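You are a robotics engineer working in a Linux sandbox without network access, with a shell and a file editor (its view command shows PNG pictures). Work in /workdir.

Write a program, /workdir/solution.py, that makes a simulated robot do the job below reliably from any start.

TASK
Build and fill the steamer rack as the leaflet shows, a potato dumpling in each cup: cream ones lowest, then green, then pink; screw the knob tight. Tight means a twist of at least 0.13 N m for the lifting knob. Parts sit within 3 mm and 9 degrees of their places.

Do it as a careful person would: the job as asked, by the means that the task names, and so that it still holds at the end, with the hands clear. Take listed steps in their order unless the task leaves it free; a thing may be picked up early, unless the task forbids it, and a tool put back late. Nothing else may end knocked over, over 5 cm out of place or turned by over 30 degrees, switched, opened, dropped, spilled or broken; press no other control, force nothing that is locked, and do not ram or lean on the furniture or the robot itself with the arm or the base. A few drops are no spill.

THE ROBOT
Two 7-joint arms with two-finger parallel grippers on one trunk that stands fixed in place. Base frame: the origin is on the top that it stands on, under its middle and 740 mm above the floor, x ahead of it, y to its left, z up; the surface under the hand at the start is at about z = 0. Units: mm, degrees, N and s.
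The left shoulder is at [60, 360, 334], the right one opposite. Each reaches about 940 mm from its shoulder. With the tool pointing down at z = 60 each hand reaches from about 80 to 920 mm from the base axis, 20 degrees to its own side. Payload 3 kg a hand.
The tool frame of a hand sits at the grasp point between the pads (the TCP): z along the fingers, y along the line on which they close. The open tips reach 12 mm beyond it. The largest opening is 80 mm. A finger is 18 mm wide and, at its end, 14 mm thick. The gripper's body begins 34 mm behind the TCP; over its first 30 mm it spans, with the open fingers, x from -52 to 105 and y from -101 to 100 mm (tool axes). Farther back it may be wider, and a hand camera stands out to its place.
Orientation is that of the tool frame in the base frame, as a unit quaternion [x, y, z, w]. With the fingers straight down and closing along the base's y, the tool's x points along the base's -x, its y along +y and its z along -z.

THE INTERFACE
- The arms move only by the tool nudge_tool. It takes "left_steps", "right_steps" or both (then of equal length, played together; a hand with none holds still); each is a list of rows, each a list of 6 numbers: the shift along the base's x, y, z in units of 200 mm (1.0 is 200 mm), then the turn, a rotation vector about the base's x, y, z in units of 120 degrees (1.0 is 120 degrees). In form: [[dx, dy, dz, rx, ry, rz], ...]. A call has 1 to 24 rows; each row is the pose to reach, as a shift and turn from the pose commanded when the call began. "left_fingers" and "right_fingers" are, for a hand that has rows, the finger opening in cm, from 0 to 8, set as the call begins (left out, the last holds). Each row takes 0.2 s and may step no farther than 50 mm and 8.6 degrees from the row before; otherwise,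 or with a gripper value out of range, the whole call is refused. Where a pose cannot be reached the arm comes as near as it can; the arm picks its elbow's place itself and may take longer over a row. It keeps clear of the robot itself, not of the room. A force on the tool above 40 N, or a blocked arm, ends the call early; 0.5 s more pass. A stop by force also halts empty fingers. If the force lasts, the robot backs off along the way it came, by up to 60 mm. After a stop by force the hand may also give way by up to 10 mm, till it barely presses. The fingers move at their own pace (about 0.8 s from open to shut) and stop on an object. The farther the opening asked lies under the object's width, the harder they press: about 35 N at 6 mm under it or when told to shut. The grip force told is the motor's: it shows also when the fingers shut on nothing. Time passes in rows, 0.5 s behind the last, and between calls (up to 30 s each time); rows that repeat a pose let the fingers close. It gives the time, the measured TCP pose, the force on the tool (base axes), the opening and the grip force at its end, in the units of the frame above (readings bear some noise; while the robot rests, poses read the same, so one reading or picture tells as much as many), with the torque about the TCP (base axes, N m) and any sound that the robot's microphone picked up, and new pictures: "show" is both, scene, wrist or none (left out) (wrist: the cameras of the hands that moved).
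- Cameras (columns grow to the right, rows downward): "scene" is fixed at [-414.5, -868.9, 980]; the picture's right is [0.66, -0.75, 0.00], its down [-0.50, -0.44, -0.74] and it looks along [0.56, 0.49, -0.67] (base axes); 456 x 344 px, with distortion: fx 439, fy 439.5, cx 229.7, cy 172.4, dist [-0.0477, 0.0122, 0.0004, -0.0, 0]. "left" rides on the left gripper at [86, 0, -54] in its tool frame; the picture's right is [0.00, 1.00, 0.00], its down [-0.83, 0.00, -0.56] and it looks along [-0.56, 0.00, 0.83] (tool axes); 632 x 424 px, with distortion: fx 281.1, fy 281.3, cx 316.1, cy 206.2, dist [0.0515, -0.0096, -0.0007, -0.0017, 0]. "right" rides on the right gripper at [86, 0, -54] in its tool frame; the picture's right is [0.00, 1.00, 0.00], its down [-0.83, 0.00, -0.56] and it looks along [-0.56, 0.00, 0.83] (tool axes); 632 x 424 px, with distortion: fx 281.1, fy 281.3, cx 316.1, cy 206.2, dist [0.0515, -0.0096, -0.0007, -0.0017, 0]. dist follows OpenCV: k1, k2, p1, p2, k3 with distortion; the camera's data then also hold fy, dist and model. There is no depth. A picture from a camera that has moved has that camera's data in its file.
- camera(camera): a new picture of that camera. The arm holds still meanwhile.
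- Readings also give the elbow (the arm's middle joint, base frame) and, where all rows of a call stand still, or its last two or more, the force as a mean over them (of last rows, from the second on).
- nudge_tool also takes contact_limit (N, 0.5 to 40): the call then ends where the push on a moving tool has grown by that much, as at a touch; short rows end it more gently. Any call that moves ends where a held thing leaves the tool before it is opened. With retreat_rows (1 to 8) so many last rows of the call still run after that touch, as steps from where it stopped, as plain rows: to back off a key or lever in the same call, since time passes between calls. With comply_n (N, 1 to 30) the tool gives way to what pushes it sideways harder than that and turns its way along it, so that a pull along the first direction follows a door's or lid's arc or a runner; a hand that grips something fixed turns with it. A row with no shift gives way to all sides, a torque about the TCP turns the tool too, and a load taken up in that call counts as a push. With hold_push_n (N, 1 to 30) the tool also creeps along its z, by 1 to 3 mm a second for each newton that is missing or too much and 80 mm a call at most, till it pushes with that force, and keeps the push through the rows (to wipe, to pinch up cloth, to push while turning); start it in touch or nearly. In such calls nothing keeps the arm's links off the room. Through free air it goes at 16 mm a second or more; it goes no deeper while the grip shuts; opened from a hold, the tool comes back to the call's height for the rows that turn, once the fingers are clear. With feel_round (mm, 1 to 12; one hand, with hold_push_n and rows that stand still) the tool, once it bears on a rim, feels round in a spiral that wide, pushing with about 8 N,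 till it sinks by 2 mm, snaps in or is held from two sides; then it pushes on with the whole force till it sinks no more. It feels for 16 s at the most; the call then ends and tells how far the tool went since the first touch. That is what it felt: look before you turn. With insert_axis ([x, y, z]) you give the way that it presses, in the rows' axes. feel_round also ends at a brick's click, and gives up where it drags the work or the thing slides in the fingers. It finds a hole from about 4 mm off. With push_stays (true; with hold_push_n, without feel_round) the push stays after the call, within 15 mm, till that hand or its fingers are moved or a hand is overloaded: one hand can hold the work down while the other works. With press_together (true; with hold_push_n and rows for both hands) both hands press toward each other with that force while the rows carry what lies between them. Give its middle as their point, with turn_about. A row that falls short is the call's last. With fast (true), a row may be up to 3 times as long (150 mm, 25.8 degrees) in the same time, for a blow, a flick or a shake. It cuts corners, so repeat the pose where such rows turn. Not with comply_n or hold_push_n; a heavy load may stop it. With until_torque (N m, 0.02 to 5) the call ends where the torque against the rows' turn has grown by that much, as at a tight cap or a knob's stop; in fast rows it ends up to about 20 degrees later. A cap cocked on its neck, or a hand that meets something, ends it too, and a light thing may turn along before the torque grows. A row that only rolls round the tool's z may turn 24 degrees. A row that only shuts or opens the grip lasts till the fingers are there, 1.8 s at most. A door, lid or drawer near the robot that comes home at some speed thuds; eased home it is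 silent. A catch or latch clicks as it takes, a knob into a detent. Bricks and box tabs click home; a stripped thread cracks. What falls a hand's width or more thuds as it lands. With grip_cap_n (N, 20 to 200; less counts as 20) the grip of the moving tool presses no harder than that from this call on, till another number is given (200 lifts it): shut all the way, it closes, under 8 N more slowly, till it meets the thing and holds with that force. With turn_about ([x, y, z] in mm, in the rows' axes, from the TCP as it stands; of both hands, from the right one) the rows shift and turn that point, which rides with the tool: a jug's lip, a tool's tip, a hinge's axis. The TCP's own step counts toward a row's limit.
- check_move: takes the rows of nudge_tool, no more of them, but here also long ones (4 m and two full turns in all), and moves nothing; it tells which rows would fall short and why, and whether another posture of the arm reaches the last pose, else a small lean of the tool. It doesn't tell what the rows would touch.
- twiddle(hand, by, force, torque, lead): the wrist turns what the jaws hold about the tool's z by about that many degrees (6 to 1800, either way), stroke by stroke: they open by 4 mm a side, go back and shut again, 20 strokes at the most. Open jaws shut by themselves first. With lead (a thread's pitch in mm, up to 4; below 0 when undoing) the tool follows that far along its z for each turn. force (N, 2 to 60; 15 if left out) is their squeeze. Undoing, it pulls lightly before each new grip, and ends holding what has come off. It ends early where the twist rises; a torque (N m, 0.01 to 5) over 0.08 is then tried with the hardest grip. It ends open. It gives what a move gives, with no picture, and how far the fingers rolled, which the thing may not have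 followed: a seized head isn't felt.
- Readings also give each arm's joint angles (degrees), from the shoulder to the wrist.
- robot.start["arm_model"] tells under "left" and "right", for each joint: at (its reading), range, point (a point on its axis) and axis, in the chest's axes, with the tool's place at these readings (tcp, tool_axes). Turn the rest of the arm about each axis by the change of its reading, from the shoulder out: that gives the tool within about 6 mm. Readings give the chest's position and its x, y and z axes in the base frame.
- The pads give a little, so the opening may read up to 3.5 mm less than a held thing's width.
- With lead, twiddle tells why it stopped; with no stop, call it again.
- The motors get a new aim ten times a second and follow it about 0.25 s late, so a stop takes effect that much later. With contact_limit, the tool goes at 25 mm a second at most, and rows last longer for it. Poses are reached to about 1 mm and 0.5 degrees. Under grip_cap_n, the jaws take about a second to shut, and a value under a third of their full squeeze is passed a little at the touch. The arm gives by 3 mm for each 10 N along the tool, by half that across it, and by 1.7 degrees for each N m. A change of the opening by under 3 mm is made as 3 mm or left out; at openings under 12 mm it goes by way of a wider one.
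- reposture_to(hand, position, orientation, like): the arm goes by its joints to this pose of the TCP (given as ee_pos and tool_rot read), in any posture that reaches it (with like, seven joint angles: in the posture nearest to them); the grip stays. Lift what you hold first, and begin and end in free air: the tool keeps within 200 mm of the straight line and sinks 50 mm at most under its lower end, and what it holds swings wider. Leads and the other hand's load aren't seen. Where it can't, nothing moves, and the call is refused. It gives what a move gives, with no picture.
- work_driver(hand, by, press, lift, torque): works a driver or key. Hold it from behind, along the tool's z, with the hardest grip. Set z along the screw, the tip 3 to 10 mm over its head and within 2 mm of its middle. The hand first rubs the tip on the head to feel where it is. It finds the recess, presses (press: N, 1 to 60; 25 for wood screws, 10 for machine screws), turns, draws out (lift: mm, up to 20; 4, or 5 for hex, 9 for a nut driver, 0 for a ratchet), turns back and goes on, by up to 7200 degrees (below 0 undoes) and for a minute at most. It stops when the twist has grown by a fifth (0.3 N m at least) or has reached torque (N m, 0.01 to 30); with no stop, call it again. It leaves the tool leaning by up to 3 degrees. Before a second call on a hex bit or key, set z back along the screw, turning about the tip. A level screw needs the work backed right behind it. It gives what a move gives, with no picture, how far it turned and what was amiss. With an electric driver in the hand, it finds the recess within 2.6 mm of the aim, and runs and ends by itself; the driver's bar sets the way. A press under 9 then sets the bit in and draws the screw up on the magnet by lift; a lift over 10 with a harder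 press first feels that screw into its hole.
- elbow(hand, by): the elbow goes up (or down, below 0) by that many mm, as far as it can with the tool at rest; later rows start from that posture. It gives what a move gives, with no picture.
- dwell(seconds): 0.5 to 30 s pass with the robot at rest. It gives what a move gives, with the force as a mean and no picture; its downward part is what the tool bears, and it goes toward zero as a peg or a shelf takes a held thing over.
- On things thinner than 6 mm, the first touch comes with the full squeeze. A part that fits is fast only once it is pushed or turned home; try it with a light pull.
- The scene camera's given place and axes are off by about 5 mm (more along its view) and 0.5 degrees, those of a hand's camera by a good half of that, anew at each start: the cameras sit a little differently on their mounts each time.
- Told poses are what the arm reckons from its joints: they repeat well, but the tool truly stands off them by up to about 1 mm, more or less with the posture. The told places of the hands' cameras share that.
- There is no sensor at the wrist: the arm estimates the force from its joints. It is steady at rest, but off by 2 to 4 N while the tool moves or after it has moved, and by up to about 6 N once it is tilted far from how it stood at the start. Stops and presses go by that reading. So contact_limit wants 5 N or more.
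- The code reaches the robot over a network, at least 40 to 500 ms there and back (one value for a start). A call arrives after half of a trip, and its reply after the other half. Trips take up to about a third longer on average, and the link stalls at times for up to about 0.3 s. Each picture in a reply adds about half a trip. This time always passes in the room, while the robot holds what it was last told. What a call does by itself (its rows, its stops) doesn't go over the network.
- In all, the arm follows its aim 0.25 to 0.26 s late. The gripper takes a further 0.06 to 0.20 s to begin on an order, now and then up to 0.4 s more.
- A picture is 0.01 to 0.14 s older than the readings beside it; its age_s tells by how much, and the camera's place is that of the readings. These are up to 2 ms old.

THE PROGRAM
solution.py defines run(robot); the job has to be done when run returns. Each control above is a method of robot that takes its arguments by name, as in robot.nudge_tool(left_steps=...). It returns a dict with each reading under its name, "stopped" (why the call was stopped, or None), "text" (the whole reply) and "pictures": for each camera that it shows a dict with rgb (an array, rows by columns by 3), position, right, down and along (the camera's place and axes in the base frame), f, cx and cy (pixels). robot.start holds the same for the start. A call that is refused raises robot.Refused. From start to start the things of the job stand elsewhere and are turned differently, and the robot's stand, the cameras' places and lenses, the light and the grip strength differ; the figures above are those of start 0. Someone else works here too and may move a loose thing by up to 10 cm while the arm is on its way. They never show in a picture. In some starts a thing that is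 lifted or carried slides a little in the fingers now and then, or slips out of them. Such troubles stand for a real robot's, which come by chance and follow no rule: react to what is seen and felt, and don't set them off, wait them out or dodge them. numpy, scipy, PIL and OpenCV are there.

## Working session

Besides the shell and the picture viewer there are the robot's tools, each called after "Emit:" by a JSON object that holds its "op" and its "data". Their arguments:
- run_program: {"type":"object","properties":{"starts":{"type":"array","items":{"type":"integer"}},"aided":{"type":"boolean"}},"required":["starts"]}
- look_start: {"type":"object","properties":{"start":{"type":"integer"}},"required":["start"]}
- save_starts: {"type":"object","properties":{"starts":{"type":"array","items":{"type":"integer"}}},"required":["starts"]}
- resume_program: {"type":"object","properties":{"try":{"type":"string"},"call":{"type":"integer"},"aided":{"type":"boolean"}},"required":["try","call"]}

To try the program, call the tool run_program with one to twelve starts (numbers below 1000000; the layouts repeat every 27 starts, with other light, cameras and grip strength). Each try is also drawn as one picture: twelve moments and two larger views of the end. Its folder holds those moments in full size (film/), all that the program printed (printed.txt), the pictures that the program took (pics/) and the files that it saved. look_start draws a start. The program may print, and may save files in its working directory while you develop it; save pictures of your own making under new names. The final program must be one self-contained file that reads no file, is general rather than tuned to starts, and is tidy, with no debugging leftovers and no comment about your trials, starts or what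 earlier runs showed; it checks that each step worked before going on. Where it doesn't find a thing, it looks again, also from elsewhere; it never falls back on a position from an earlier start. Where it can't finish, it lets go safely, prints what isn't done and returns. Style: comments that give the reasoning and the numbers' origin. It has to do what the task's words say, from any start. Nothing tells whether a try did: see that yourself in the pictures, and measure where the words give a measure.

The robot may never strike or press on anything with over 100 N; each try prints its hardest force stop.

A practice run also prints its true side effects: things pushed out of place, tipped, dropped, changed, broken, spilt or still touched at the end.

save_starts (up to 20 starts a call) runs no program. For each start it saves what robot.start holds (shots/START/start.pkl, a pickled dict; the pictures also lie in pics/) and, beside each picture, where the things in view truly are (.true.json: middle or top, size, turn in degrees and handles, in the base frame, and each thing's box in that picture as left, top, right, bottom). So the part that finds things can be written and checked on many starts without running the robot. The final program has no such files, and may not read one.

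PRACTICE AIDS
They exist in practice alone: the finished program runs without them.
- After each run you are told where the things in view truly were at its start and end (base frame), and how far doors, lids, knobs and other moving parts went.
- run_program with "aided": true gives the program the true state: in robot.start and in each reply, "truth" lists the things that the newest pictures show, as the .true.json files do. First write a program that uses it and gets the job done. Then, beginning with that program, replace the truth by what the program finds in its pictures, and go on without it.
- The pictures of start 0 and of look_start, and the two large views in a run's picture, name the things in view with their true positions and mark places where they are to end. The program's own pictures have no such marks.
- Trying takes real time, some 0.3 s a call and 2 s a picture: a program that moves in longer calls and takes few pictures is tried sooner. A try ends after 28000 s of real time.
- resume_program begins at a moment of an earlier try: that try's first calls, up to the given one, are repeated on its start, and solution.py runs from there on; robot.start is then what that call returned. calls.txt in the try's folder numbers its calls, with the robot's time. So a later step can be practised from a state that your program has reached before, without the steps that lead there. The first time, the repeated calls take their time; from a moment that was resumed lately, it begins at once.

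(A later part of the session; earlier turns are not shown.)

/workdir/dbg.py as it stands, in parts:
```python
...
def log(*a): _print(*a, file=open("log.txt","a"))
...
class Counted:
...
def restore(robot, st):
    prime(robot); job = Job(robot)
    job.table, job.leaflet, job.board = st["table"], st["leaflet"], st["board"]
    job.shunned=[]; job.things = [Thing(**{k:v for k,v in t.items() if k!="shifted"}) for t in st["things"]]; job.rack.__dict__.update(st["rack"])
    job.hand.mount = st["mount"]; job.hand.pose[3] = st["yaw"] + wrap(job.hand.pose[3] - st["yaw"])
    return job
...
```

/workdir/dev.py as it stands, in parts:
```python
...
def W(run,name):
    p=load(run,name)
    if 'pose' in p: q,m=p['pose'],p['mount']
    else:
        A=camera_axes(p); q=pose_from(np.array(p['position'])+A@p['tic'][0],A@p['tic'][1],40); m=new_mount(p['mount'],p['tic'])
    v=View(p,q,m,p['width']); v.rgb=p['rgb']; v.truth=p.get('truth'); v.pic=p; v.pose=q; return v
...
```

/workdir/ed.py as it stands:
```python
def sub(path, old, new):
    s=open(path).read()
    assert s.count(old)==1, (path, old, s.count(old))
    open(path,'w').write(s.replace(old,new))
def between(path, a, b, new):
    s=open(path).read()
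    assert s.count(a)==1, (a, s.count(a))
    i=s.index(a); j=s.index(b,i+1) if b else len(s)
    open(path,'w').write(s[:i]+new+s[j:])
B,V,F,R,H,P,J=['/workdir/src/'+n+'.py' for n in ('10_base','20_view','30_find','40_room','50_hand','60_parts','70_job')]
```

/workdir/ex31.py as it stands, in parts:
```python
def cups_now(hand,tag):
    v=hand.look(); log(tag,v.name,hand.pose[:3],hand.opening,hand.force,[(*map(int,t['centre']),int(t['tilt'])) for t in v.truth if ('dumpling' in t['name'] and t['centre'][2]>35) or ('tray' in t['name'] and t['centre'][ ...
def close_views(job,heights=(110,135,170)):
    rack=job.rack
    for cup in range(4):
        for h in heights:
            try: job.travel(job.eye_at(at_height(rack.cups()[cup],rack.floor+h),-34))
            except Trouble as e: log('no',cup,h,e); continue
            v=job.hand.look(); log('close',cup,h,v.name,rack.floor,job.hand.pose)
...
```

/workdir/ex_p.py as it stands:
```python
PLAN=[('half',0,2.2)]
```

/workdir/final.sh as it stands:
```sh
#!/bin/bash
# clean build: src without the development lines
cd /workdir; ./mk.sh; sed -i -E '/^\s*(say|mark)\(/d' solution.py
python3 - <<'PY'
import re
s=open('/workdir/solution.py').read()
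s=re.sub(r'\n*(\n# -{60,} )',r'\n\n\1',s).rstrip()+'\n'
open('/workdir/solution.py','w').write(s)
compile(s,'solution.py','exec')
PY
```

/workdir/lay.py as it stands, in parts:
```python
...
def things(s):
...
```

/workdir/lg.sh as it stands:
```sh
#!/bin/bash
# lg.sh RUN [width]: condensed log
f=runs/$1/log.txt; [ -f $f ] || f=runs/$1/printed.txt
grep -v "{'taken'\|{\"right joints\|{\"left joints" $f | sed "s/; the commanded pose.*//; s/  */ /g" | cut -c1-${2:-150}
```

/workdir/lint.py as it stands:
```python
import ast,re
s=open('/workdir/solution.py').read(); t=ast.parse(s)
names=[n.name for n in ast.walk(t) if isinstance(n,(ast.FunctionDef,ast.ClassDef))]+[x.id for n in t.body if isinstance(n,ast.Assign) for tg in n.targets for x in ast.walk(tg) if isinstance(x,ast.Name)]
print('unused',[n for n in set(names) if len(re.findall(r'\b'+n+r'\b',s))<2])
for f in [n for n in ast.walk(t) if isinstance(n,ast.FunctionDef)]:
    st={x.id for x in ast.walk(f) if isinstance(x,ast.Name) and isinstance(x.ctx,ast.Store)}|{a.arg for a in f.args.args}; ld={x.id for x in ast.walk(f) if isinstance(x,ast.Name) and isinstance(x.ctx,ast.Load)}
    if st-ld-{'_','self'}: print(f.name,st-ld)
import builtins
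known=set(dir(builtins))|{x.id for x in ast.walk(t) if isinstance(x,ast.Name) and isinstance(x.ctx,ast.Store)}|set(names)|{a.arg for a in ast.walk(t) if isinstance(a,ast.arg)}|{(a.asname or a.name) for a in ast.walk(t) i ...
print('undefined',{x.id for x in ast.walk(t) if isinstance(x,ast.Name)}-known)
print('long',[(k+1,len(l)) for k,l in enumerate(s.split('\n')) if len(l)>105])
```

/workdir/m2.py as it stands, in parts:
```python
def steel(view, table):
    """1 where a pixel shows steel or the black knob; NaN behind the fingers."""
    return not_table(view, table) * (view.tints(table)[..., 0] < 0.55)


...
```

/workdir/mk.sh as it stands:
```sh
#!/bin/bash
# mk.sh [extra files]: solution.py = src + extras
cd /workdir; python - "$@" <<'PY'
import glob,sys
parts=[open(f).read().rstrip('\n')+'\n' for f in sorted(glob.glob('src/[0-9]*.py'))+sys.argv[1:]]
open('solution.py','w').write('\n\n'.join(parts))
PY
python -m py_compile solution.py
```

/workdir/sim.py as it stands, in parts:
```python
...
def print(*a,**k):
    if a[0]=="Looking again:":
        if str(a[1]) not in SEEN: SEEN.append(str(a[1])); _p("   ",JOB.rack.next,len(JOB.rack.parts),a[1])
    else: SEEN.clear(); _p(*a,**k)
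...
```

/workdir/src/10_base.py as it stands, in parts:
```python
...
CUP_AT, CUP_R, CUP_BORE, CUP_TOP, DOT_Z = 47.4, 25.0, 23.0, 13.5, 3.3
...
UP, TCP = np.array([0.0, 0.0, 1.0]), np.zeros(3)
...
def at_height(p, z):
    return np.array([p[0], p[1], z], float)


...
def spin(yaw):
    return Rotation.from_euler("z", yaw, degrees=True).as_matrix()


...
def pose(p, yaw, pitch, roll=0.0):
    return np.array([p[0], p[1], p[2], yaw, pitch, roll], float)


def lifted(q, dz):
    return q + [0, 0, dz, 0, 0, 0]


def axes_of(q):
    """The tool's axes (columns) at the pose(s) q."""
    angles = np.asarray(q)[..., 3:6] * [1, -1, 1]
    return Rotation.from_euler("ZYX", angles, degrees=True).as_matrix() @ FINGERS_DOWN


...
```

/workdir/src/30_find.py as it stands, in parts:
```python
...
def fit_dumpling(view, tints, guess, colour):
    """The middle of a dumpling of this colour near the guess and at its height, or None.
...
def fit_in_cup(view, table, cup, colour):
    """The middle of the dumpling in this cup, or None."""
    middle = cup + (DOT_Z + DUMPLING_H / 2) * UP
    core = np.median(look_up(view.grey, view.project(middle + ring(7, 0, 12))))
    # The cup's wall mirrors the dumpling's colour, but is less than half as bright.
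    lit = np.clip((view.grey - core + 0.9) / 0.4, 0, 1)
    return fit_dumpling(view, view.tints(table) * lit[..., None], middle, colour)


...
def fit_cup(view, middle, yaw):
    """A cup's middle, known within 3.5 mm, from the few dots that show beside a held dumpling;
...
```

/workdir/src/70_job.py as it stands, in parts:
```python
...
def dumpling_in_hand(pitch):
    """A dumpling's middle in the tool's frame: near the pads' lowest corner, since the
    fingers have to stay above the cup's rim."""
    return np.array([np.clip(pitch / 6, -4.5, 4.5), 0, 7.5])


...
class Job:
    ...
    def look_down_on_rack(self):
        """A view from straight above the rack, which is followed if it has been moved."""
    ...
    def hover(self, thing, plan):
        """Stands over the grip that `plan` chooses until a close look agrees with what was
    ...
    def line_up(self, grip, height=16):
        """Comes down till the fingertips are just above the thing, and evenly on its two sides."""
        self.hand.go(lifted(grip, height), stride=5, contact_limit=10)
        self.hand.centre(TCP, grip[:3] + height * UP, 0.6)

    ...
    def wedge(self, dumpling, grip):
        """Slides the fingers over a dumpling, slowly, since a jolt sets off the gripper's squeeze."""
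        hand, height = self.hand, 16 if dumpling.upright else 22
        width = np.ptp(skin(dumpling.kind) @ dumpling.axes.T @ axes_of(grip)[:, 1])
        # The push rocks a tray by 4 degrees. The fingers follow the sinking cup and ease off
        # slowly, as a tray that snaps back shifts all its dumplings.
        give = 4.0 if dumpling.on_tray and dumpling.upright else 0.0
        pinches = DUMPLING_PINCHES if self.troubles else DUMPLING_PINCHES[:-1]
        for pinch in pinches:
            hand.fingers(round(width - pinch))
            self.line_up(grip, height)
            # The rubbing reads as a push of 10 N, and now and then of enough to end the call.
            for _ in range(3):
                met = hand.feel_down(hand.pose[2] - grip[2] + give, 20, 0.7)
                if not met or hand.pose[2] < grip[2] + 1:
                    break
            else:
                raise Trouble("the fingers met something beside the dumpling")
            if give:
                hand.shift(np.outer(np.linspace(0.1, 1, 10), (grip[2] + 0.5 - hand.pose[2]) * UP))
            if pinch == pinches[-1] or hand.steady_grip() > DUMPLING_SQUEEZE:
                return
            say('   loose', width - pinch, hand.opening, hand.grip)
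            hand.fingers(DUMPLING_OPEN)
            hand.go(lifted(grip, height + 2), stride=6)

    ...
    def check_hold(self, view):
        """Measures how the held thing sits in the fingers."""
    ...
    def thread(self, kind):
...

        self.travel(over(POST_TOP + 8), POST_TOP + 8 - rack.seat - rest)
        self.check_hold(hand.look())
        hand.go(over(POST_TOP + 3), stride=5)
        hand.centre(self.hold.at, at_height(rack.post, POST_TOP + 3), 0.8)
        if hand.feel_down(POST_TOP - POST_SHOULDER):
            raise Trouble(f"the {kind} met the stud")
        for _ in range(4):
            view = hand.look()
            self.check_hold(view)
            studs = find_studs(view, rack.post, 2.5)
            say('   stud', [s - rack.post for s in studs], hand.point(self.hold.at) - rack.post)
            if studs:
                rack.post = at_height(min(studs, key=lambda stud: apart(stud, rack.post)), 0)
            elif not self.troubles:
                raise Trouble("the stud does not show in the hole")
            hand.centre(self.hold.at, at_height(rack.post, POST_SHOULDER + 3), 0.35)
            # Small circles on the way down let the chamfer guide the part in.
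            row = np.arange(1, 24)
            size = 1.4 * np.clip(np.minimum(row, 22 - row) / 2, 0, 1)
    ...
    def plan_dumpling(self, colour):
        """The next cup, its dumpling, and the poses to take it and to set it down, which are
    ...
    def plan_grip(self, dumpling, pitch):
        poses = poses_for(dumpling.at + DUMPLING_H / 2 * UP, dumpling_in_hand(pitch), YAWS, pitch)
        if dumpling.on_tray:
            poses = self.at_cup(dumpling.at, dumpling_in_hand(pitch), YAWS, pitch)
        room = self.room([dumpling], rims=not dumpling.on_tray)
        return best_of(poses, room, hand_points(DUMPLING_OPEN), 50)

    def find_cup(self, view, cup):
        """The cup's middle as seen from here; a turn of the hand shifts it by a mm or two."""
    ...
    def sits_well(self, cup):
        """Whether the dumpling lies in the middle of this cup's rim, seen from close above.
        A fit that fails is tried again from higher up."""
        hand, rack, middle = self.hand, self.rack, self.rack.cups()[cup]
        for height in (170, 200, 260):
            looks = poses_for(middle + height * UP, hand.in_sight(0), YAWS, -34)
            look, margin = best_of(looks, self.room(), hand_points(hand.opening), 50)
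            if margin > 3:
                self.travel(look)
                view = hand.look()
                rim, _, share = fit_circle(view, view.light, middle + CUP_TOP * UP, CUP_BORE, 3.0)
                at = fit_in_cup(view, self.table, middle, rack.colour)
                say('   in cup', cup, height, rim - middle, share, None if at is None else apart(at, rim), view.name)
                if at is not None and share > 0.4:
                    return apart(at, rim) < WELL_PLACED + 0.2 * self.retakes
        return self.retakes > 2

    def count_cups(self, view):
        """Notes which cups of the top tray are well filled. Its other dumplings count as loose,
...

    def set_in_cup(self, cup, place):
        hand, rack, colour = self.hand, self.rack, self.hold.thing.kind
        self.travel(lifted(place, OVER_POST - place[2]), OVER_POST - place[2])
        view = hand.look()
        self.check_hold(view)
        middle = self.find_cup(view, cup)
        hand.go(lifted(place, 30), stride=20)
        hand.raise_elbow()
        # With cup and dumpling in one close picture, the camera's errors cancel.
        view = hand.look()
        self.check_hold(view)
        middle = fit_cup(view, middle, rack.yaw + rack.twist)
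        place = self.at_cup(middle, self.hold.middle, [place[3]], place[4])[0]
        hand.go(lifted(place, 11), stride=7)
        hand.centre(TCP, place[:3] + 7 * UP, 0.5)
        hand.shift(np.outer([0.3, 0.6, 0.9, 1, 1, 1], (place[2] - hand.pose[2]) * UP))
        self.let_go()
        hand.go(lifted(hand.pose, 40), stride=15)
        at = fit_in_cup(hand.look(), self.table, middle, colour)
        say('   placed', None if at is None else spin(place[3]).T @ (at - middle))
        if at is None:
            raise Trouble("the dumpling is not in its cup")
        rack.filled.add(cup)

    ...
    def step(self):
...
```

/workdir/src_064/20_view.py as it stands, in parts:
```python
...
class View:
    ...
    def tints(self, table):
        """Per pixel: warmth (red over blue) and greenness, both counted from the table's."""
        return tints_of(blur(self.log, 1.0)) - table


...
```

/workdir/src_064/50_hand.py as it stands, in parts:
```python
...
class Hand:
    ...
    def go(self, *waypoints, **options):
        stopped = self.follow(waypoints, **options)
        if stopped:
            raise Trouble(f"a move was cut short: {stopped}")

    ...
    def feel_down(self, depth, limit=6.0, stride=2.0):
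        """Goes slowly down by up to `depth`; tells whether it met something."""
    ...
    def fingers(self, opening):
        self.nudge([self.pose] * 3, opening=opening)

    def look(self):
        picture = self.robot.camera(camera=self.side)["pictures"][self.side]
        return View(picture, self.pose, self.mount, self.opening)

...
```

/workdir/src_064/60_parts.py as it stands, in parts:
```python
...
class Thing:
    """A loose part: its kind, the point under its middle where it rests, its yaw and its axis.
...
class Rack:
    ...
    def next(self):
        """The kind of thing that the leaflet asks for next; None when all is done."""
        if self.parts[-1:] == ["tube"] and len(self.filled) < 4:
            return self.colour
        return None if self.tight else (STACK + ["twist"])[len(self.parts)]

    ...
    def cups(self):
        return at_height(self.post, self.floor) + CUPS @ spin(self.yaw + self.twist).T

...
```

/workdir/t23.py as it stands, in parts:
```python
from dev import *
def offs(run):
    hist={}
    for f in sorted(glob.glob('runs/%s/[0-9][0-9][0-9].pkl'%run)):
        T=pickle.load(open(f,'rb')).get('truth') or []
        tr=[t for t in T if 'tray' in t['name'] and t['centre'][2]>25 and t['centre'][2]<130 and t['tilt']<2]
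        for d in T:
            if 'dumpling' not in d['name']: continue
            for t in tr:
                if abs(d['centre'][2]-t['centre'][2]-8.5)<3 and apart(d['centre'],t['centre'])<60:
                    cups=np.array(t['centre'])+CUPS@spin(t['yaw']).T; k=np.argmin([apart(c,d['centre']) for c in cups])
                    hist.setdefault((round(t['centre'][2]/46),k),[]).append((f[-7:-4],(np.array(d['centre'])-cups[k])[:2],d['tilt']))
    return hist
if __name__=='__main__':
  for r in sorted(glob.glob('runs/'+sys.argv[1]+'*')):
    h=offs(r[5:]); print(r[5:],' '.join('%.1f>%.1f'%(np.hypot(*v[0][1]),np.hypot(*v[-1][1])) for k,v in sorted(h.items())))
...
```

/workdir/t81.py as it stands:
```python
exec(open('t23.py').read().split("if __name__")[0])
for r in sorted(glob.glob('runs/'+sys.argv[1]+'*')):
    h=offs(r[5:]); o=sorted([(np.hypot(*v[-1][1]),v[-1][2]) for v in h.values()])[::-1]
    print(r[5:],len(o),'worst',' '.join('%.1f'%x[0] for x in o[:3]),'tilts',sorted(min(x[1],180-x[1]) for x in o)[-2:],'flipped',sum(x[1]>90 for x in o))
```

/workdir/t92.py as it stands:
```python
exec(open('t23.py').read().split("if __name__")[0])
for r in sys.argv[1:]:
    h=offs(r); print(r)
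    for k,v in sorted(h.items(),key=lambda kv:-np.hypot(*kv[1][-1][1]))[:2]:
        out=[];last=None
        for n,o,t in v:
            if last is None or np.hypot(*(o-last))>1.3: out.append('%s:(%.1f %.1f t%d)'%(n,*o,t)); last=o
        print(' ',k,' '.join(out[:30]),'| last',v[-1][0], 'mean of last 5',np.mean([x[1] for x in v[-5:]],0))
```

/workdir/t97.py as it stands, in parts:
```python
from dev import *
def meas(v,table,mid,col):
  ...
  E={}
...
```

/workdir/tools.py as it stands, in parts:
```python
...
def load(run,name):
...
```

```bash
cd /workdir; cat > e7.py <<'EOF'
from ed import *
sub(F,'''    # The cup's wall mirrors the dumpling's colour, but is less than half as bright.
    lit = np.clip((view.grey - core + 0.9) / 0.4, 0, 1)
    return fit_dumpling(view, view.tints(table) * lit[..., None], middle, colour)
''','''    # The cup's wall mirrors the dumpling's colour, but at half its brightness or less;
    # so what is that dark is given the tints of plain steel.
    lit = np.clip((view.grey - core + 0.9) / 0.4, 0, 1)[..., None]
    return fit_dumpling(view, lit * view.tints(table) + (1 - lit) * np.float32([0.35, 0]), middle, colour)
''')
sub(J,"for height in (170, 200, 260):","for height in (135, 170, 260):")
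EOF
python3 e7.py; python3 t97.py | head -50
cat > ex32.py <<'EOF'
exec(open('/workdir/ex31.py').read().split('def run(robot)')[0])
def run(robot):
    robot=Counted(robot); robot.n=CALL
    job=restore(robot,pickle.load(open('/workdir/runs/%s/state%02d.pkl'%(RUN,K),'rb'))); job.ready=True
    hand,rack=job.hand,job.rack; col=rack.colour
    # a rough wedge that shifts them all
    d=Thing(col,rack.cups()[CUP]+DOT_Z*UP); rack.filled.discard(CUP); job.things.append(d)
    cup,d,grip,place=job.plan_dumpling(col)
    grip=job.hover(d,lambda: job.plan_grip(d,grip[4]))
    for w in (37,36):
        hand.fingers(w); job.line_up(grip,16)
        hand.feel_down(hand.pose[2]-grip[2],20,0.7)
        hand.fingers(46); hand.go(lifted(grip,18),stride=6); cups_now(hand,'up')
    job.things.remove(d); rack.filled.add(CUP)
    close_views(job,(135,170))
    job.count_cups(job.look_down_on_rack())
    while rack.next==col:
        job.step(); cups_now(hand,'after')
EOF
./lg.sh 066_start163 | grep "^#" | sed -n '9,12p;16,18p;22,25p'; ./lg.sh 066_start167 | grep "^#" | sed -n '8,9p;14,16p;20,23p'
```

```text
0 ['[-2.38  0.31] 22.7 0.83', '[-2.4   0.37] 22.8 0.90', '[-2.46  0.39] 22.9 1.00']
1 ['[ 1.96 -1.42] 22.6 0.78', '[ 1.98 -1.42] 22.8 0.85', '[ 1.86 -1.44] 22.9 0.89']
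2 ['[-0.64  1.11] 22.6 1.00', '[-0.64  1.03] 22.7 1.00', '[-0.65  0.95] 22.8 1.00']
3 ['[-4.53 -3.7 ] 22.6 0.64', '[-4.48 -3.71] 22.8 0.67', '[-4.48 -3.72] 22.9 0.67']
066_start169 102 green [1.13 2.32] [1.03 2.96]
066_start172 079 cream [-2.66  0.63] [-3.43  0.18]
066_start172 080 cream [ 1.79 -1.41] [ 1.82 -1.43]
066_start172 081 cream [-1.4   0.87] [-1.57  1.82]
066_start172 089 cream [-2.78  0.57] [-3.43  0.18]
066_start172 091 cream [-1.29  0.92] [-1.57  1.82]
cream 0 rms 0.54 max 1.71 slope 0.45 own 0.51
green 0 rms 0.52 max 1.79 slope 0.54 own 0.58
pink 0 rms 0.58 max 1.54 slope 0.30 own 0.31
# 8 cream call 300 pic 62 t 469.2 cpu 38
# 9 cream call 327 pic 67 t 506.6 cpu 40
# 10 tray call 367 pic 77 t 554.0 cpu 43
# 11 tube call 414 pic 87 t 613.5 cpu 45
# 15 green call 528 pic 108 t 793.4 cpu 60
# 16 tray call 572 pic 118 t 849.4 cpu 63
# 17 tube call 621 pic 128 t 912.2 cpu 66
# 21 pink call 737 pic 149 t 1091.7 cpu 80
# 22 lid call 784 pic 159 t 1158.8 cpu 84
# 23 knob call 820 pic 168 t 1205.8 cpu 86
# 24 twist call 848 pic 174 t 1249.9 cpu 89
# 7 cream call 263 pic 53 t 484.6 cpu 35
# 8 tray call 308 pic 63 t 560.8 cpu 38
# 13 green call 453 pic 94 t 827.7 cpu 55
# 14 tray call 497 pic 104 t 900.5 cpu 59
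# 15 tube call 545 pic 114 t 977.7 cpu 61
# 19 pink call 687 pic 136 t 1265.6 cpu 85
# 20 pink call 714 pic 141 t 1315.0 cpu 88
# 21 lid call 757 pic 151 t 1382.0 cpu 91
# 22 knob call 792 pic 160 t 1438.0 cpu 93
```

```bash
cd /workdir; echo "RUN,K,CALL,CUP='066_start163',16,572,1" > ex_p.py; ./mk.sh dbg.py ex_p.py ex32.py
```

```text
(no output)
```

Emit:
{"op": "resume_program", "data": {"try": "066_start163", "call": 572, "aided": true}}

```text
start 163: the program ran to its end; ended at 938 s after 66 calls; force stops 0; side effects: none; picture: runs/068_start163/film.png
truly, at the start (base frame, mm): steamer foot middle [320.0, -204.0, 94.0], turned -89.0 degrees; plain dumpling middle [238.0, -621.0, 25.0], turned -79.0 degrees; plain dumpling middle [379.0, -592.0, 25.0], turned -79.0 degrees; plain dumpling middle [308.0, -606.0, 25.0], turned -79.0 degrees; plain dumpling middle [211.0, -487.0, 25.0], turned -79.0 degrees; steamer tray middle [265.0, -30.0, 9.0], turned -88.0 degrees; spinach dumpling middle [365.0, -526.0, 25.0], turned -79.0 degrees; spinach dumpling middle [339.0, -392.0, 25.0], turned -79.0 degrees; spinach dumpling middle [224.0, -554.0, 25.0], turned -79.0 degrees; spinach dumpling middle [295.0, -540.0, 25.0], turned -79.0 degrees; steamer tray middle [458.0, -23.0, 9.0], turned -98.0 degrees; beet dumpling middle [282.0, -473.0, 25.0], turned -79.0 degrees; beet dumpling middle [352.0, -459.0, 25.0], turned -79.0 degrees; beet dumpling middle [198.0, -421.0, 25.0], turned -79.0 degrees; beet dumpling middle [268.0, -406.0, 25.0], turned -79.0 degrees; steamer tray middle [234.0, 184.0, 9.0], turned -66.0 degrees
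truly, at the end (base frame, mm): steamer foot middle [362.0, -172.0, 94.0], turned -58.0 degrees; plain dumpling middle [350.0, -216.0, 42.0], turned -101.0 degrees; steamer tray middle [361.0, -172.0, 33.0], turned -149.0 degrees; spacer tube middle [206.0, -159.0, 14.0], turned -71.0 degrees; spinach dumpling middle [373.0, -126.0, 88.0], turned 43.0 degrees; spinach dumpling middle [317.0, -163.0, 88.0], turned 17.0 degrees; spinach dumpling middle [352.0, -217.0, 88.0], turned -96.0 degrees; spinach dumpling middle [409.0, -182.0, 88.0], turned -47.0 degrees; steamer tray middle [362.0, -172.0, 79.0], turned -147.0 degrees; spacer tube middle [362.0, -172.0, 102.0], turned -129.0 degrees; beet dumpling middle [281.0, -473.0, 25.0], turned -79.0 degrees; beet dumpling middle [352.0, -459.0, 25.0], turned -79.0 degrees; beet dumpling middle [198.0, -421.0, 24.0], turned -79.0 degrees; beet dumpling middle [268.0, -406.0, 24.0], turned -79.0 degrees; steamer tray middle [234.0, 184.0, 9.0], turned -66.0 degrees; drip cover middle [532.0, 170.0, 7.0], turned -100.0 degrees
```

```bash
cd /workdir; ./lg.sh 068_start163 260 | grep -v "in hand\|dots\|margins\|^close" | sed 's/([0-9]*, -[0-9]*, [34][0-9], 0),* *//g' | head -60; echo "RUN,K,CALL,CUP='066_start167',21,757,2" > ex_p.py; ./mk.sh dbg.py ex_p.py ex32.py
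```

```text
 seen green [ 315.57 -162.6 73.3 ] [ 0.28 -0.96 0. ] 0.0
up 002 [ 315.2 -163.4 117.4] 46.2 [-0.7 -1.4 -2.6] [(373, -126, 88, 0), (316, -163, 88, 0), (351, -217, 88, 0), (408, -182, 88, 0), (361, -172, 79, 0)]
up 003 [ 316.1 -163. 117.1] 46.2 [-1.6 -2. -2.1] [(373, -126, 88, 0), (317, -163, 88, 0), (352, -217, 88, 0), (409, -182, 88, 0), (362, -172, 79, 0)]
 cups {0, 1, 2, 3} {0, 1, 2, 3} []
 in cup 0 135 [-0.05 0.03 13.5 ] 1.0 1.23 013
 in cup 1 135 [ 0.4 -0.41 13.5 ] 1.0 1.64 014
 in cup 2 135 [ 0.84 -0.11 13.5 ] 1.0 0.77 015
 in cup 3 135 [ 0.47 0.37 13.5 ] 1.0 0.8 016
```

Emit:
{"op": "resume_program", "data": {"try": "066_start167", "call": 757, "aided": true}}

```text
start 167: the program ran to its end; ended at 1586 s after 119 calls; force stops 0; side effects: none; picture: runs/069_start167/film.png
truly, at the start (base frame, mm): steamer foot middle [328.0, -199.0, 94.0], turned -88.0 degrees; plain dumpling middle [230.0, -583.0, 25.0], turned -92.0 degrees; plain dumpling middle [374.0, -589.0, 25.0], turned -92.0 degrees; plain dumpling middle [302.0, -586.0, 25.0], turned -92.0 degrees; plain dumpling middle [235.0, -448.0, 25.0], turned -92.0 degrees; steamer tray middle [257.0, -28.0, 9.0], turned -86.0 degrees; spacer tube middle [198.0, -143.0, 14.0], turned -112.0 degrees; spinach dumpling middle [376.0, -521.0, 25.0], turned -92.0 degrees; spinach dumpling middle [382.0, -385.0, 25.0], turned -92.0 degrees; spinach dumpling middle [232.0, -516.0, 25.0], turned -92.0 degrees; spinach dumpling middle [304.0, -518.0, 25.0], turned -92.0 degrees; steamer tray middle [460.0, -10.0, 9.0], turned -104.0 degrees; spacer tube middle [177.0, -195.0, 14.0], turned -92.0 degrees; beet dumpling middle [307.0, -450.0, 25.0], turned -92.0 degrees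; beet dumpling middle [379.0, -453.0, 25.0], turned -92.0 degrees; beet dumpling middle [238.0, -380.0, 25.0], turned -92.0 degrees
truly, at the end (base frame, mm): steamer foot middle [370.0, -189.0, 94.0], turned -61.0 degrees; plain dumpling middle [325.0, -176.0, 42.0], turned 89.0 degrees; steamer tray middle [370.0, -189.0, 33.0], turned -61.0 degrees; spinach dumpling middle [382.0, -144.0, 88.0], turned 2.0 degrees; spinach dumpling middle [324.0, -176.0, 88.0], turned 53.0 degrees; steamer tray middle [369.0, -188.0, 79.0], turned -151.0 degrees; beet dumpling middle [357.0, -232.0, 134.0], turned -142.0 degrees; beet dumpling middle [383.0, -144.0, 134.0], turned -39.0 degrees; beet dumpling middle [325.0, -175.0, 133.0], turned 23.0 degrees; beet dumpling middle [415.0, -202.0, 134.0], turned -83.0 degrees; steamer tray middle [370.0, -189.0, 125.0], turned -61.0 degrees; spacer tube middle [370.0, -188.0, 148.0], turned -33.0 degrees; drip cover middle [356.0, 175.0, 7.0], turned -111.0 degrees; lifting knob middle [498.0, -399.0, 14.0], turned -92.0 degrees; steamer leaflet middle [668.0, -265.0, 133.0], turned -91.0 degrees; dumpling board middle [306.0, -484.0, 5.0], turned -92.0 degrees
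```

```bash
cd /workdir; ./lg.sh 069_start167 400 | grep -v "in hand\|dots\|margins\|^close" | sed 's/([0-9]*, -[0-9]*, [3478][0-9], 0),* *//g' | head -60; python3 t92.py 068_start163 069_start167 | cut -c1-250; python3 t81.py 068;  python3 t81.py 069
```

```text
 seen pink [ 356.32 -234.45 119.3 ] [-0.5 -0.17 0. ] 0.0
up 002 [ 355.9 -234.2 162.9] 46.0 [ 0.8 -2.4 -3.2] [(356, -233, 134, 0), (383, -144, 134, 0), (325, -175, 133, 0), (415, -202, 134, 0), (370, -188, 125, 0)]
up 003 [ 356. -234.2 163.3] 46.2 [-0.5 -1.2 -1.9] [(356, -231, 134, 0), (383, -144, 134, 0), (325, -175, 133, 0), (415, -202, 134, 0), (370, -189, 125, 0)]
 cups {0, 1, 2, 3} {0, 1, 2, 3} []
 in cup 0 135 [-0.23 0.43 13.5 ] 1.0 0.83 013
 in cup 1 135 [-0.3 0.66 13.5 ] 1.0 0.8 014
 in cup 2 135 [-0.33 0.59 13.5 ] 0.96 2.35 015
 in cup 3 135 [-0.44 0.14 13.5 ] 1.0 0.07 016
 plan 2 [ 356.82 -234.27 119.3 ] [ 356.57 -233.72 145.38 -65. -25. 0. ] [ 356.57 -233.72 145.38 -65. -25. 0. ]
 seen pink [ 355.73 -232.07 119.3 ] [-1.09 2.2 0. ] 0.0
 grip [ 355.47 -231.52 145.38 -65. -25. 0. ] [ 0.33 -0.38 -0.28] 37.0 0.4
 placed [-1.31 0.52 17.8 ]
 cups {0, 1, 2, 3} {0, 1, 2, 3} []
 in cup 0 135 [-0.44 0.26 13.5 ] 1.0 0.86 023
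 in cup 1 135 [-0.38 0.29 13.5 ] 1.0 0.84 024
 in cup 2 135 [-0.26 -0.1 13.5 ] 1.0 2.01 025
 in cup 3 135 [-0.19 -0.09 13.5 ] 1.0 0.04 026
after 027 [ 455.5 -198.1 153.1] 46.0 [-1.2 -1.6 -2.4] [(357, -232, 134, 0), (383, -144, 134, 0), (325, -175, 133, 0), (415, -202, 134, 0), (370, -189, 125, 0)]
068_start163
  (1, np.int64(0)) 001:(0.5 2.0 t0) | last 016 mean of last 5 [0.47 1.99]
  (2, np.int64(3)) 001:(1.4 -0.9 t0) | last 016 mean of last 5 [ 1.36 -0.86]
069_start167
  (3, np.int64(3)) 001:(-0.9 0.6 t0) 003:(-0.1 3.3 t0) | last 027 mean of last 5 [0.07 2.56]
  (2, np.int64(2)) 001:(-0.1 -0.6 t0) | last 027 mean of last 5 [-0.07 -1.56]
068_start163 8 worst 2.0 1.6 1.5 tilts [0, 0] flipped 0
069_start167 10 worst 2.6 1.6 1.2 tilts [0, 0] flipped 0
```

```bash
cd /workdir; ./lg.sh 069_start167 140 | awk '/plan 2/,/placed/'; cat > t98.py <<'EOF'
from dev import *
run='069_start167'
for n in range(17,23):
    v=W(run,'%03d'%n); d=min([t for t in v.truth if 'beet' in t['name']],key=lambda t:np.linalg.norm(t['centre']-v.tcp))
    print(n,v.pose,d['centre'],d['tilt'],'rel',spin(v.pose[3]).T@(d['centre']-v.tcp),'nominal',spin(v.pose[3]).T@v.tool_axes@dumpling_in_hand(-25))
EOF
python3 t98.py; awk '$1>=822 && $1<=856 {print $1,$3,$4,$5,$20,$21,$22,$23,$24}' runs/069_start167/arm.txt | sed 's/\([0-9]\.[0-9]\)00\b/\1/g'; grep -h "placed" runs/066_*/log.txt | tr -d '[]' | awk '{x+=$2;y+=$3;xx+=$2*$2;yy+=$3*$3;n++; r=sqrt($2*$2+$3*$3); if(r>m)m=r} END {print n,x/n,y/n,sqrt(xx/n),sqrt(yy/n),m}'
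```

```text
 plan 2 [ 356.82 -234.27 119.3 ] [ 356.57 -233.72 145.38 -65. -25. 0. ] [ 356.57 -233.72 145.38 -65. -25. 0. ]
 seen pink [ 355.73 -232.07 119.3 ] [-1.09 2.2 0. ] 0.0
 grip [ 355.47 -231.52 145.38 -65. -25. 0. ] [ 0.33 -0.38 -0.28] 37.0 0.4
 in hand [ 0.6 -1.45 0. ] [0. 0. 0.]
 in hand [ 0.07 -0.07 0. ] [0. 0. 0.]
 dots [-0.51 -0.08 3.3 ]
 in hand [-0.02 0.02 0. ] [0. 0. 0.]
 low dots 7 [0.23 0.06 0. ]
 placed [-1.31 0.52 17.8 ]
17 [ 356.5  -233.5   177.9   -64.69  -24.75   -0.22] [356.0, -231.0, 134.0] 0 rel [ -2.47   0.62 -43.9 ] nominal [ 0.64 -0.03 -8.56]
18 [ 355.5  -231.9   180.5   -65.29  -25.22   -0.25] [355.0, -232.0, 172.0] 1 rel [-0.12 -0.5  -8.5 ] nominal [ 0.57 -0.03 -8.56]
19 [ 357.3  -233.4   224.8   -64.98  -25.17    0.41] [357.0, -233.0, 216.0] 1 rel [-0.49 -0.1  -8.8 ] nominal [ 0.58  0.05 -8.56]
20 [ 356.5  -233.6   175.9   -64.83  -24.97   -0.12] [356.0, -233.0, 167.0] 1 rel [-0.76 -0.2  -8.9 ] nominal [ 0.61 -0.02 -8.56]
21 [ 355.8  -232.4   185.2   -65.09  -24.87   -0.11] [357.0, -232.0, 134.0] 0 rel [  0.14   1.26 -51.2 ] nominal [ 0.63 -0.01 -8.56]
22 [ 387.5  -149.    303.2    64.62  -32.11   -0.17] [383.0, -144.0, 134.0] 0 rel [   2.59    6.21 -169.2 ] nominal [-0.46 -0.02 -8.57]
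822.0 454.9 -197.5 163.4 46.2 0.2 -1.2 -3.0 -1.7
823.0 455.2 -198.2 153.7 46.2 0.1 -1.5 -1.5 -2.3
826.0 356.6 -233.6 186.8 46.2 0.0 -0.6 -2.0 -4.6
827.0 356.5 -233.5 177.9 46.2 0.0 -0.5 -3.0 -3.2
829.0 356.4 -233.6 177.9 37.2 0.1 -0.5 -3.1 -3.1
830.0 355.8 -231.7 161.2 37.2 0.0 -0.6 -1.5 -1.4
831.0 355.9 -231.7 141.7 37.0 1.2 0.1 -1.2 -1.2
832.0 355.8 -231.9 145.1 37.0 0.4 -1.1 -0.8 -2.8
833.0 355.8 -231.9 145.1 37.0 1.1 -0.9 -1.0 -2.8
834.0 355.8 -231.9 145.1 37.0 0.7 -0.9 -0.8 -2.8
835.0 355.8 -231.9 145.1 37.0 0.8 -1.1 -1.0 -2.8
836.0 355.8 -231.9 145.1 37.0 1.2 -0.9 -0.8 -2.7
837.0 355.8 -231.9 145.1 37.0 0.4 -0.8 -0.8 -2.9
838.0 355.5 -231.9 180.5 37.0 0.6 0.8 -1.7 -3.6
841.0 357.3 -233.4 224.8 37.0 1.4 0.7 -1.4 -4.1
843.0 356.5 -233.6 175.9 37.0 1.1 0.1 -1.4 -4.0
845.0 355.7 -233.1 156.0 37.0 0.7 0.8 -1.9 -4.7
846.0 356.1 -232.3 153.4 37.0 0.9 -0.6 -2.3 -4.9
847.0 356.4 -232.3 152.4 37.0 1.2 -1.4 -2.5 -4.8
848.0 355.4 -232.9 152.3 37.0 0.8 -1.5 -2.1 -4.9
849.0 355.4 -232.9 152.3 37.0 0.8 -1.4 -2.1 -5.0
850.0 356.1 -232.3 153.1 37.0 1.0 -1.5 -2.3 -5.0
851.0 356.3 -232.2 145.3 37.0 0.9 -0.7 -2.8 -4.3
852.0 356.3 -232.3 145.3 46.0 0.0 -0.5 -2.9 -3.9
853.0 355.8 -232.4 185.2 46.0 0.0 -1.1 -2.1 -4.0
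856.0 370.5 -195.3 303.7 46.0 0.0 -0.2 -3.6 -4.3
152 -0.0894079 -0.114079 0.633478 0.425337 2.93138
```

```bash
cd /workdir; cat > t99.py <<'EOF'
from dev import *
import re
num=lambda s:np.array(re.findall(r'-?\d+\.?\d*(?:e-?\d+)?',s),float)
rows=[]
for r in sorted(glob.glob('runs/06[36]_*')):
    cur=None
    for l in open(r+'/log.txt'):
        if l.startswith('# '): kind=l.split()[2]; cur=None; pic=int(l.split()[6]); seen=0
        elif l.startswith('   plan '): x=num(l); cur=dict(run=r[5:],kind=kind,place=x[-6:],h=[],pic=pic) if len(x)==16 else None
        elif cur is None: continue
        elif l.startswith('   seen'): seen+=1
        elif l.startswith('   grip'): cur['grip']=num(l)[:6]; cur['p0']=pic+seen+1
        elif l.startswith('   in hand'): cur['h'].append(num(l)[:3])
        elif l.startswith('   placed') and 'None' not in l and len(cur['h'])==3:
            g,p=cur['grip'],cur['place']; z=[]
            for n in (cur['p0'],cur['p0']+2):
                P=pickle.load(open(r+'/%03d.pkl'%n,'rb')); d=[t['centre']-P['pose'][:3] for t in P['truth'] if 'dumpling' in t['name'] and np.linalg.norm(t['centre']-P['pose'][:3])<22]
                z.append(d[0][2] if d else np.nan)
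            nom=(axes_of(g)@dumpling_in_hand(g[4]))[2]
            rows.append((cur['run'],cur['p0'],g[2],g[4],p[4],(spin(g[3]).T@cur['h'][0])[0],(spin(p[3]).T@cur['h'][1])[0],(spin(p[3]).T@cur['h'][2])[0],z[0]-nom,z[1]-nom,*num(l)[:2]))
A=np.array([r[2:] for r in rows]); print(len(A),'mean',np.nanmean(A,0)[3:],'std',np.nanstd(A,0)[3:])
for r in rows:
    if abs(r[5])>1.8 or abs(r[6])>0.9 or abs(r[7])>0.9 or abs(r[8])>1.6 or abs(r[9])>1.6 or np.hypot(*r[10:])>1.5: print(r[0],r[1],np.array(r[2:]).round(1))
EOF
python3 t99.py | head -60
```

```text
298 mean [-0.22  0.03 -0.03 -0.4  -0.39  0.01 -0.12] std [0.92 0.24 0.07 0.78 0.9  0.6  0.46]
063_start152 44 [ 33.1 -25.  -25.   -0.3  -0.8  -0.1  -0.1  -2.1   1.1   0.3]
063_start152 145 [ 33.1 -25.  -25.   -2.3  -1.3   0.1  -0.4  -2.5   1.8  -0.1]
063_start154 158 [ 32.8 -50.  -50.    1.6   0.1  -0.2  -0.5   0.5   1.8  -0.2]
063_start155 49 [ 33.1 -25.  -25.    0.4  -0.    0.    0.2   0.3   0.1  -1.7]
063_start155 137 [ 33.2 -35.  -35.    0.5  -0.   -0.    0.2   0.5  -2.2  -0. ]
063_start156 40 [ 33.1 -25.  -25.    0.3  -1.9  -0.1  -0.1  -2.8   2.1  -0.4]
063_start156 97 [ 53.6 -45.  -45.    0.5  -0.1  -0.    nan   nan  -1.6   0.5]
063_start156 116 [ 53.6 -45.  -45.    1.   -0.    0.   -3.5  -3.3   1.    0.1]
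063_start156 198 [ 33.  -45.  -45.    1.4  -0.5  -0.   -0.3  -1.9   1.3   0.5]
063_start157 153 [ 33.1 -40.  -40.    2.4  -0.    0.1  -0.5  -0.1   0.4  -0.6]
063_start158 62 [ 33.2 -35.  -35.   -1.8  -0.1  -0.1  -0.6  -0.6   1.3   0. ]
063_start160 179 [ 33.  -45.  -45.    1.9   0.   -0.   -0.4  -0.5   1.2  -0.2]
063_start161 112 [ 33.1 -25.  -25.   -1.8   0.2   0.   -1.   -1.   -0.2  -0.5]
063_start161 117 [ 33.1 -25.  -25.    2.    0.2  -0.1   0.4   0.3  -0.1  -0. ]
063_start176 59 [ 33.1 -25.  -25.   -2.   -0.2  -0.   -0.6  -0.4  -0.   -0.5]
063_start176 78 [ 53.6 -45.  -45.   -0.3  -0.1  -0.2   nan   nan  -0.8  -1.5]
063_start176 138 [ 23.2 -35.  -35.   -2.3  -0.1   0.    nan   nan   0.2   0.4]
066_start162 60 [ 33.1 -25.  -25.    1.   -0.   -0.1  -0.8  -0.2  -2.7  -0.5]
066_start162 121 [ 99.4 -25.  -25.   -1.5  -0.   -0.1  -2.3  -2.7   0.4   0.2]
066_start163 44 [ 33.1 -25.  -25.    0.3  -0.2  -0.1  -0.   -0.   -1.6   0.9]
066_start163 64 [ 53.4 -25.  -25.   -0.3   0.1  -0.   -4.   -3.9   0.3   0.5]
066_start163 69 [ 53.4 -25.  -25.   -2.3   0.1  -0.2  -6.4  -6.7   0.8   0.7]
066_start163 151 [ 32.8 -50.  -50.    2.    0.1  -0.1  -0.6  -0.3   0.6  -0.1]
066_start165 70 [ 33.1 -25.  -25.   -0.6  -0.6  -0.2  -0.8  -1.7   0.8  -0. ]
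066_start165 80 [ 33.1 -25.  -25.   -0.1  -0.6   0.   -0.6  -1.7   1.4   0.3]
066_start166 96 [ 53.4 -25.  -25.   -0.2   0.1  -0.   -3.6  -3.8  -0.1  -0.6]
066_start166 178 [ 32.8 -50.  -50.    0.3  -0.2  -0.2  -0.7  -4.4   1.4  -0.1]
066_start167 50 [ 33.1 -25.  -25.   -0.3  -0.1  -0.1  -0.5  -0.2  -1.5   0.2]
066_start167 143 [ 33.  -45.  -45.    1.9  -0.   -0.   -0.2  -0.6  -1.1   0.2]
066_start168 139 [ 32.8 -50.  -50.    2.2   0.1  -0.1  -0.8   0.2   1.1  -0.2]
066_start169 50 [ 33.2 -35.  -35.   -1.1  -0.   -0.   -0.7  -0.5  -2.    0. ]
066_start169 55 [ 33.1 -25.  -25.   -0.9  -0.   -0.2   0.4   0.1  -2.9  -0.1]
066_start169 108 [ 99.4 -25.  -25.   -1.9   0.   -0.    nan   nan   0.7   0.6]
066_start169 119 [ 23.2 -35.  -35.   -3.5  -0.   -0.    0.    0.3   0.3   0.1]
066_start169 260 [145.4 -25.  -25.   -3.8  -0.    0.   -3.8  -3.8  -0.5  -0.2]
066_start170 137 [ 33.2 -35.  -35.   -1.9   0.1  -0.1  -0.4   0.1  -0.4  -0.7]
066_start170 142 [ 33.1 -25.  -25.   -2.2   0.2   0.    0.2  -0.5  -0.   -0.3]
066_start172 74 [ 53.4 -25.  -25.   -3.6  -0.   -0.   -3.1  -2.7   0.4  -0.2]
066_start172 84 [ 53.4 -25.  -25.    0.1  -0.3  -0.1  -2.9  -3.7   0.    0. ]
066_start174 151 [ 33.1 -25.  -25.   -1.8   0.1   0.   -0.1  -0.1   0.3  -0.1]
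066_start174 166 [ 32.8 -50.  -50.    1.3   0.2  -0.2  -0.5  -0.7   1.6   0.1]
```

```bash
cd /workdir; cat > e8.py <<'EOF'
from ed import *
sub(J,'''(grip[2] + 0.5 - hand.pose[2]) * UP))
''','''(grip[2] - hand.pose[2]) * UP))
                # The cup sinks by 1 to 4 mm, which leaves the dumpling some 2 mm deeper in the grip.
                dumpling.at = at_height(dumpling.at, self.rack.floor + DOT_Z + 2)
''')
sub(J,'''    def set_in_cup(self, cup, place):
''','''    def look_past_dumpling(self):
        """A view that shows the dumpling still held. If it seems to have shifted, it has
        slid straight down, so the first measure of it stands."""
        hold, view = self.hold, self.hand.look()
        self.check_hold(view)
        self.hold = hold
        return view

    def set_in_cup(self, cup, place):
''')
sub(J,'''        view = hand.look()
        self.check_hold(view)
        middle = self.find_cup(view, cup)
''','''        middle = self.find_cup(self.look_past_dumpling(), cup)
''')
sub(J,'''        # With cup and dumpling in one close picture, the camera's errors cancel.
        view = hand.look()
        self.check_hold(view)
        middle = fit_cup(view, middle, rack.yaw + rack.twist)
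''','''        # With cup and dumpling both seen from close by, the camera's errors cancel.
        middle = fit_cup(self.look_past_dumpling(), middle, rack.yaw + rack.twist)
''')
EOF
python3 e8.py; cat > t100.py <<'EOF'
exec(open('t23.py').read().split("if __name__")[0])
n=0
for r in sorted(glob.glob('runs/0[456]*')):
    if len(glob.glob(r+'/[0-9][0-9][0-9].pkl'))<130: continue
    h=offs(r[5:]); n+=bool(h)
    for k,v in h.items():
        o=np.mean([x[1] for x in v[-4:]],0)
        if np.hypot(*o)>2.7:
            first=next(x[0] for x in v if np.hypot(*(x[1]-o))<1.5)
            L=open(r+'/log.txt').read().split('\n'); m=[l.split() for l in L if l.startswith('# ')]
            at=[x[2] for x in m if int(x[6])<int(first)]
            print(r[5:],'storey',k[0],'%.1f'%np.hypot(*o),'first seen',v[0][0],'shifted at',first,at[-1:])
print(n)
EOF
python3 t100.py | head -40
```

```text
042_start101 storey 2 2.9 first seen 105 shifted at 105 ['green']
042_start102 storey 1 4.4 first seen 048 shifted at 048 ['cream']
042_start102 storey 1 3.5 first seen 060 shifted at 060 ['cream']
042_start103 storey 2 3.7 first seen 107 shifted at 107 ['green']
042_start104 storey 1 4.6 first seen 049 shifted at 049 ['cream']
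042_start105 storey 1 3.6 first seen 051 shifted at 051 ['cream']
042_start105 storey 2 3.0 first seen 110 shifted at 110 ['green']
042_start105 storey 3 3.0 first seen 154 shifted at 193 ['twist']
042_start106 storey 1 3.3 first seen 044 shifted at 044 ['cream']
042_start106 storey 2 3.0 first seen 117 shifted at 117 ['green']
042_start93 storey 1 3.3 first seen 039 shifted at 039 ['cream']
042_start93 storey 2 3.0 first seen 110 shifted at 110 ['green']
042_start94 storey 1 3.2 first seen 074 shifted at 074 ['cream']
042_start94 storey 1 2.9 first seen 079 shifted at 079 ['cream']
042_start99 storey 2 3.2 first seen 093 shifted at 093 ['green']
043_start111 storey 1 3.0 first seen 039 shifted at 047 ['cream']
043_start111 storey 1 4.9 first seen 044 shifted at 047 ['cream']
043_start111 storey 3 3.1 first seen 129 shifted at 152 ['twist']
043_start111 storey 3 2.9 first seen 139 shifted at 152 ['twist']
046_start143 storey 1 4.7 first seen 048 shifted at 051 ['cream']
066_start169 storey 1 5.8 first seen 048 shifted at 096 ['green']
63
```

```bash
cd /workdir; ./final.sh; python3 lint.py; ./mk.sh dbg.py; rm -rf src_070; cp -r src src_070; df -h /workdir | tail -1
```

```text
unused ['CUP_R']
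undefined set()
long [(585, 106)]
/dev/vda        252G   23G   59G  28% /
```

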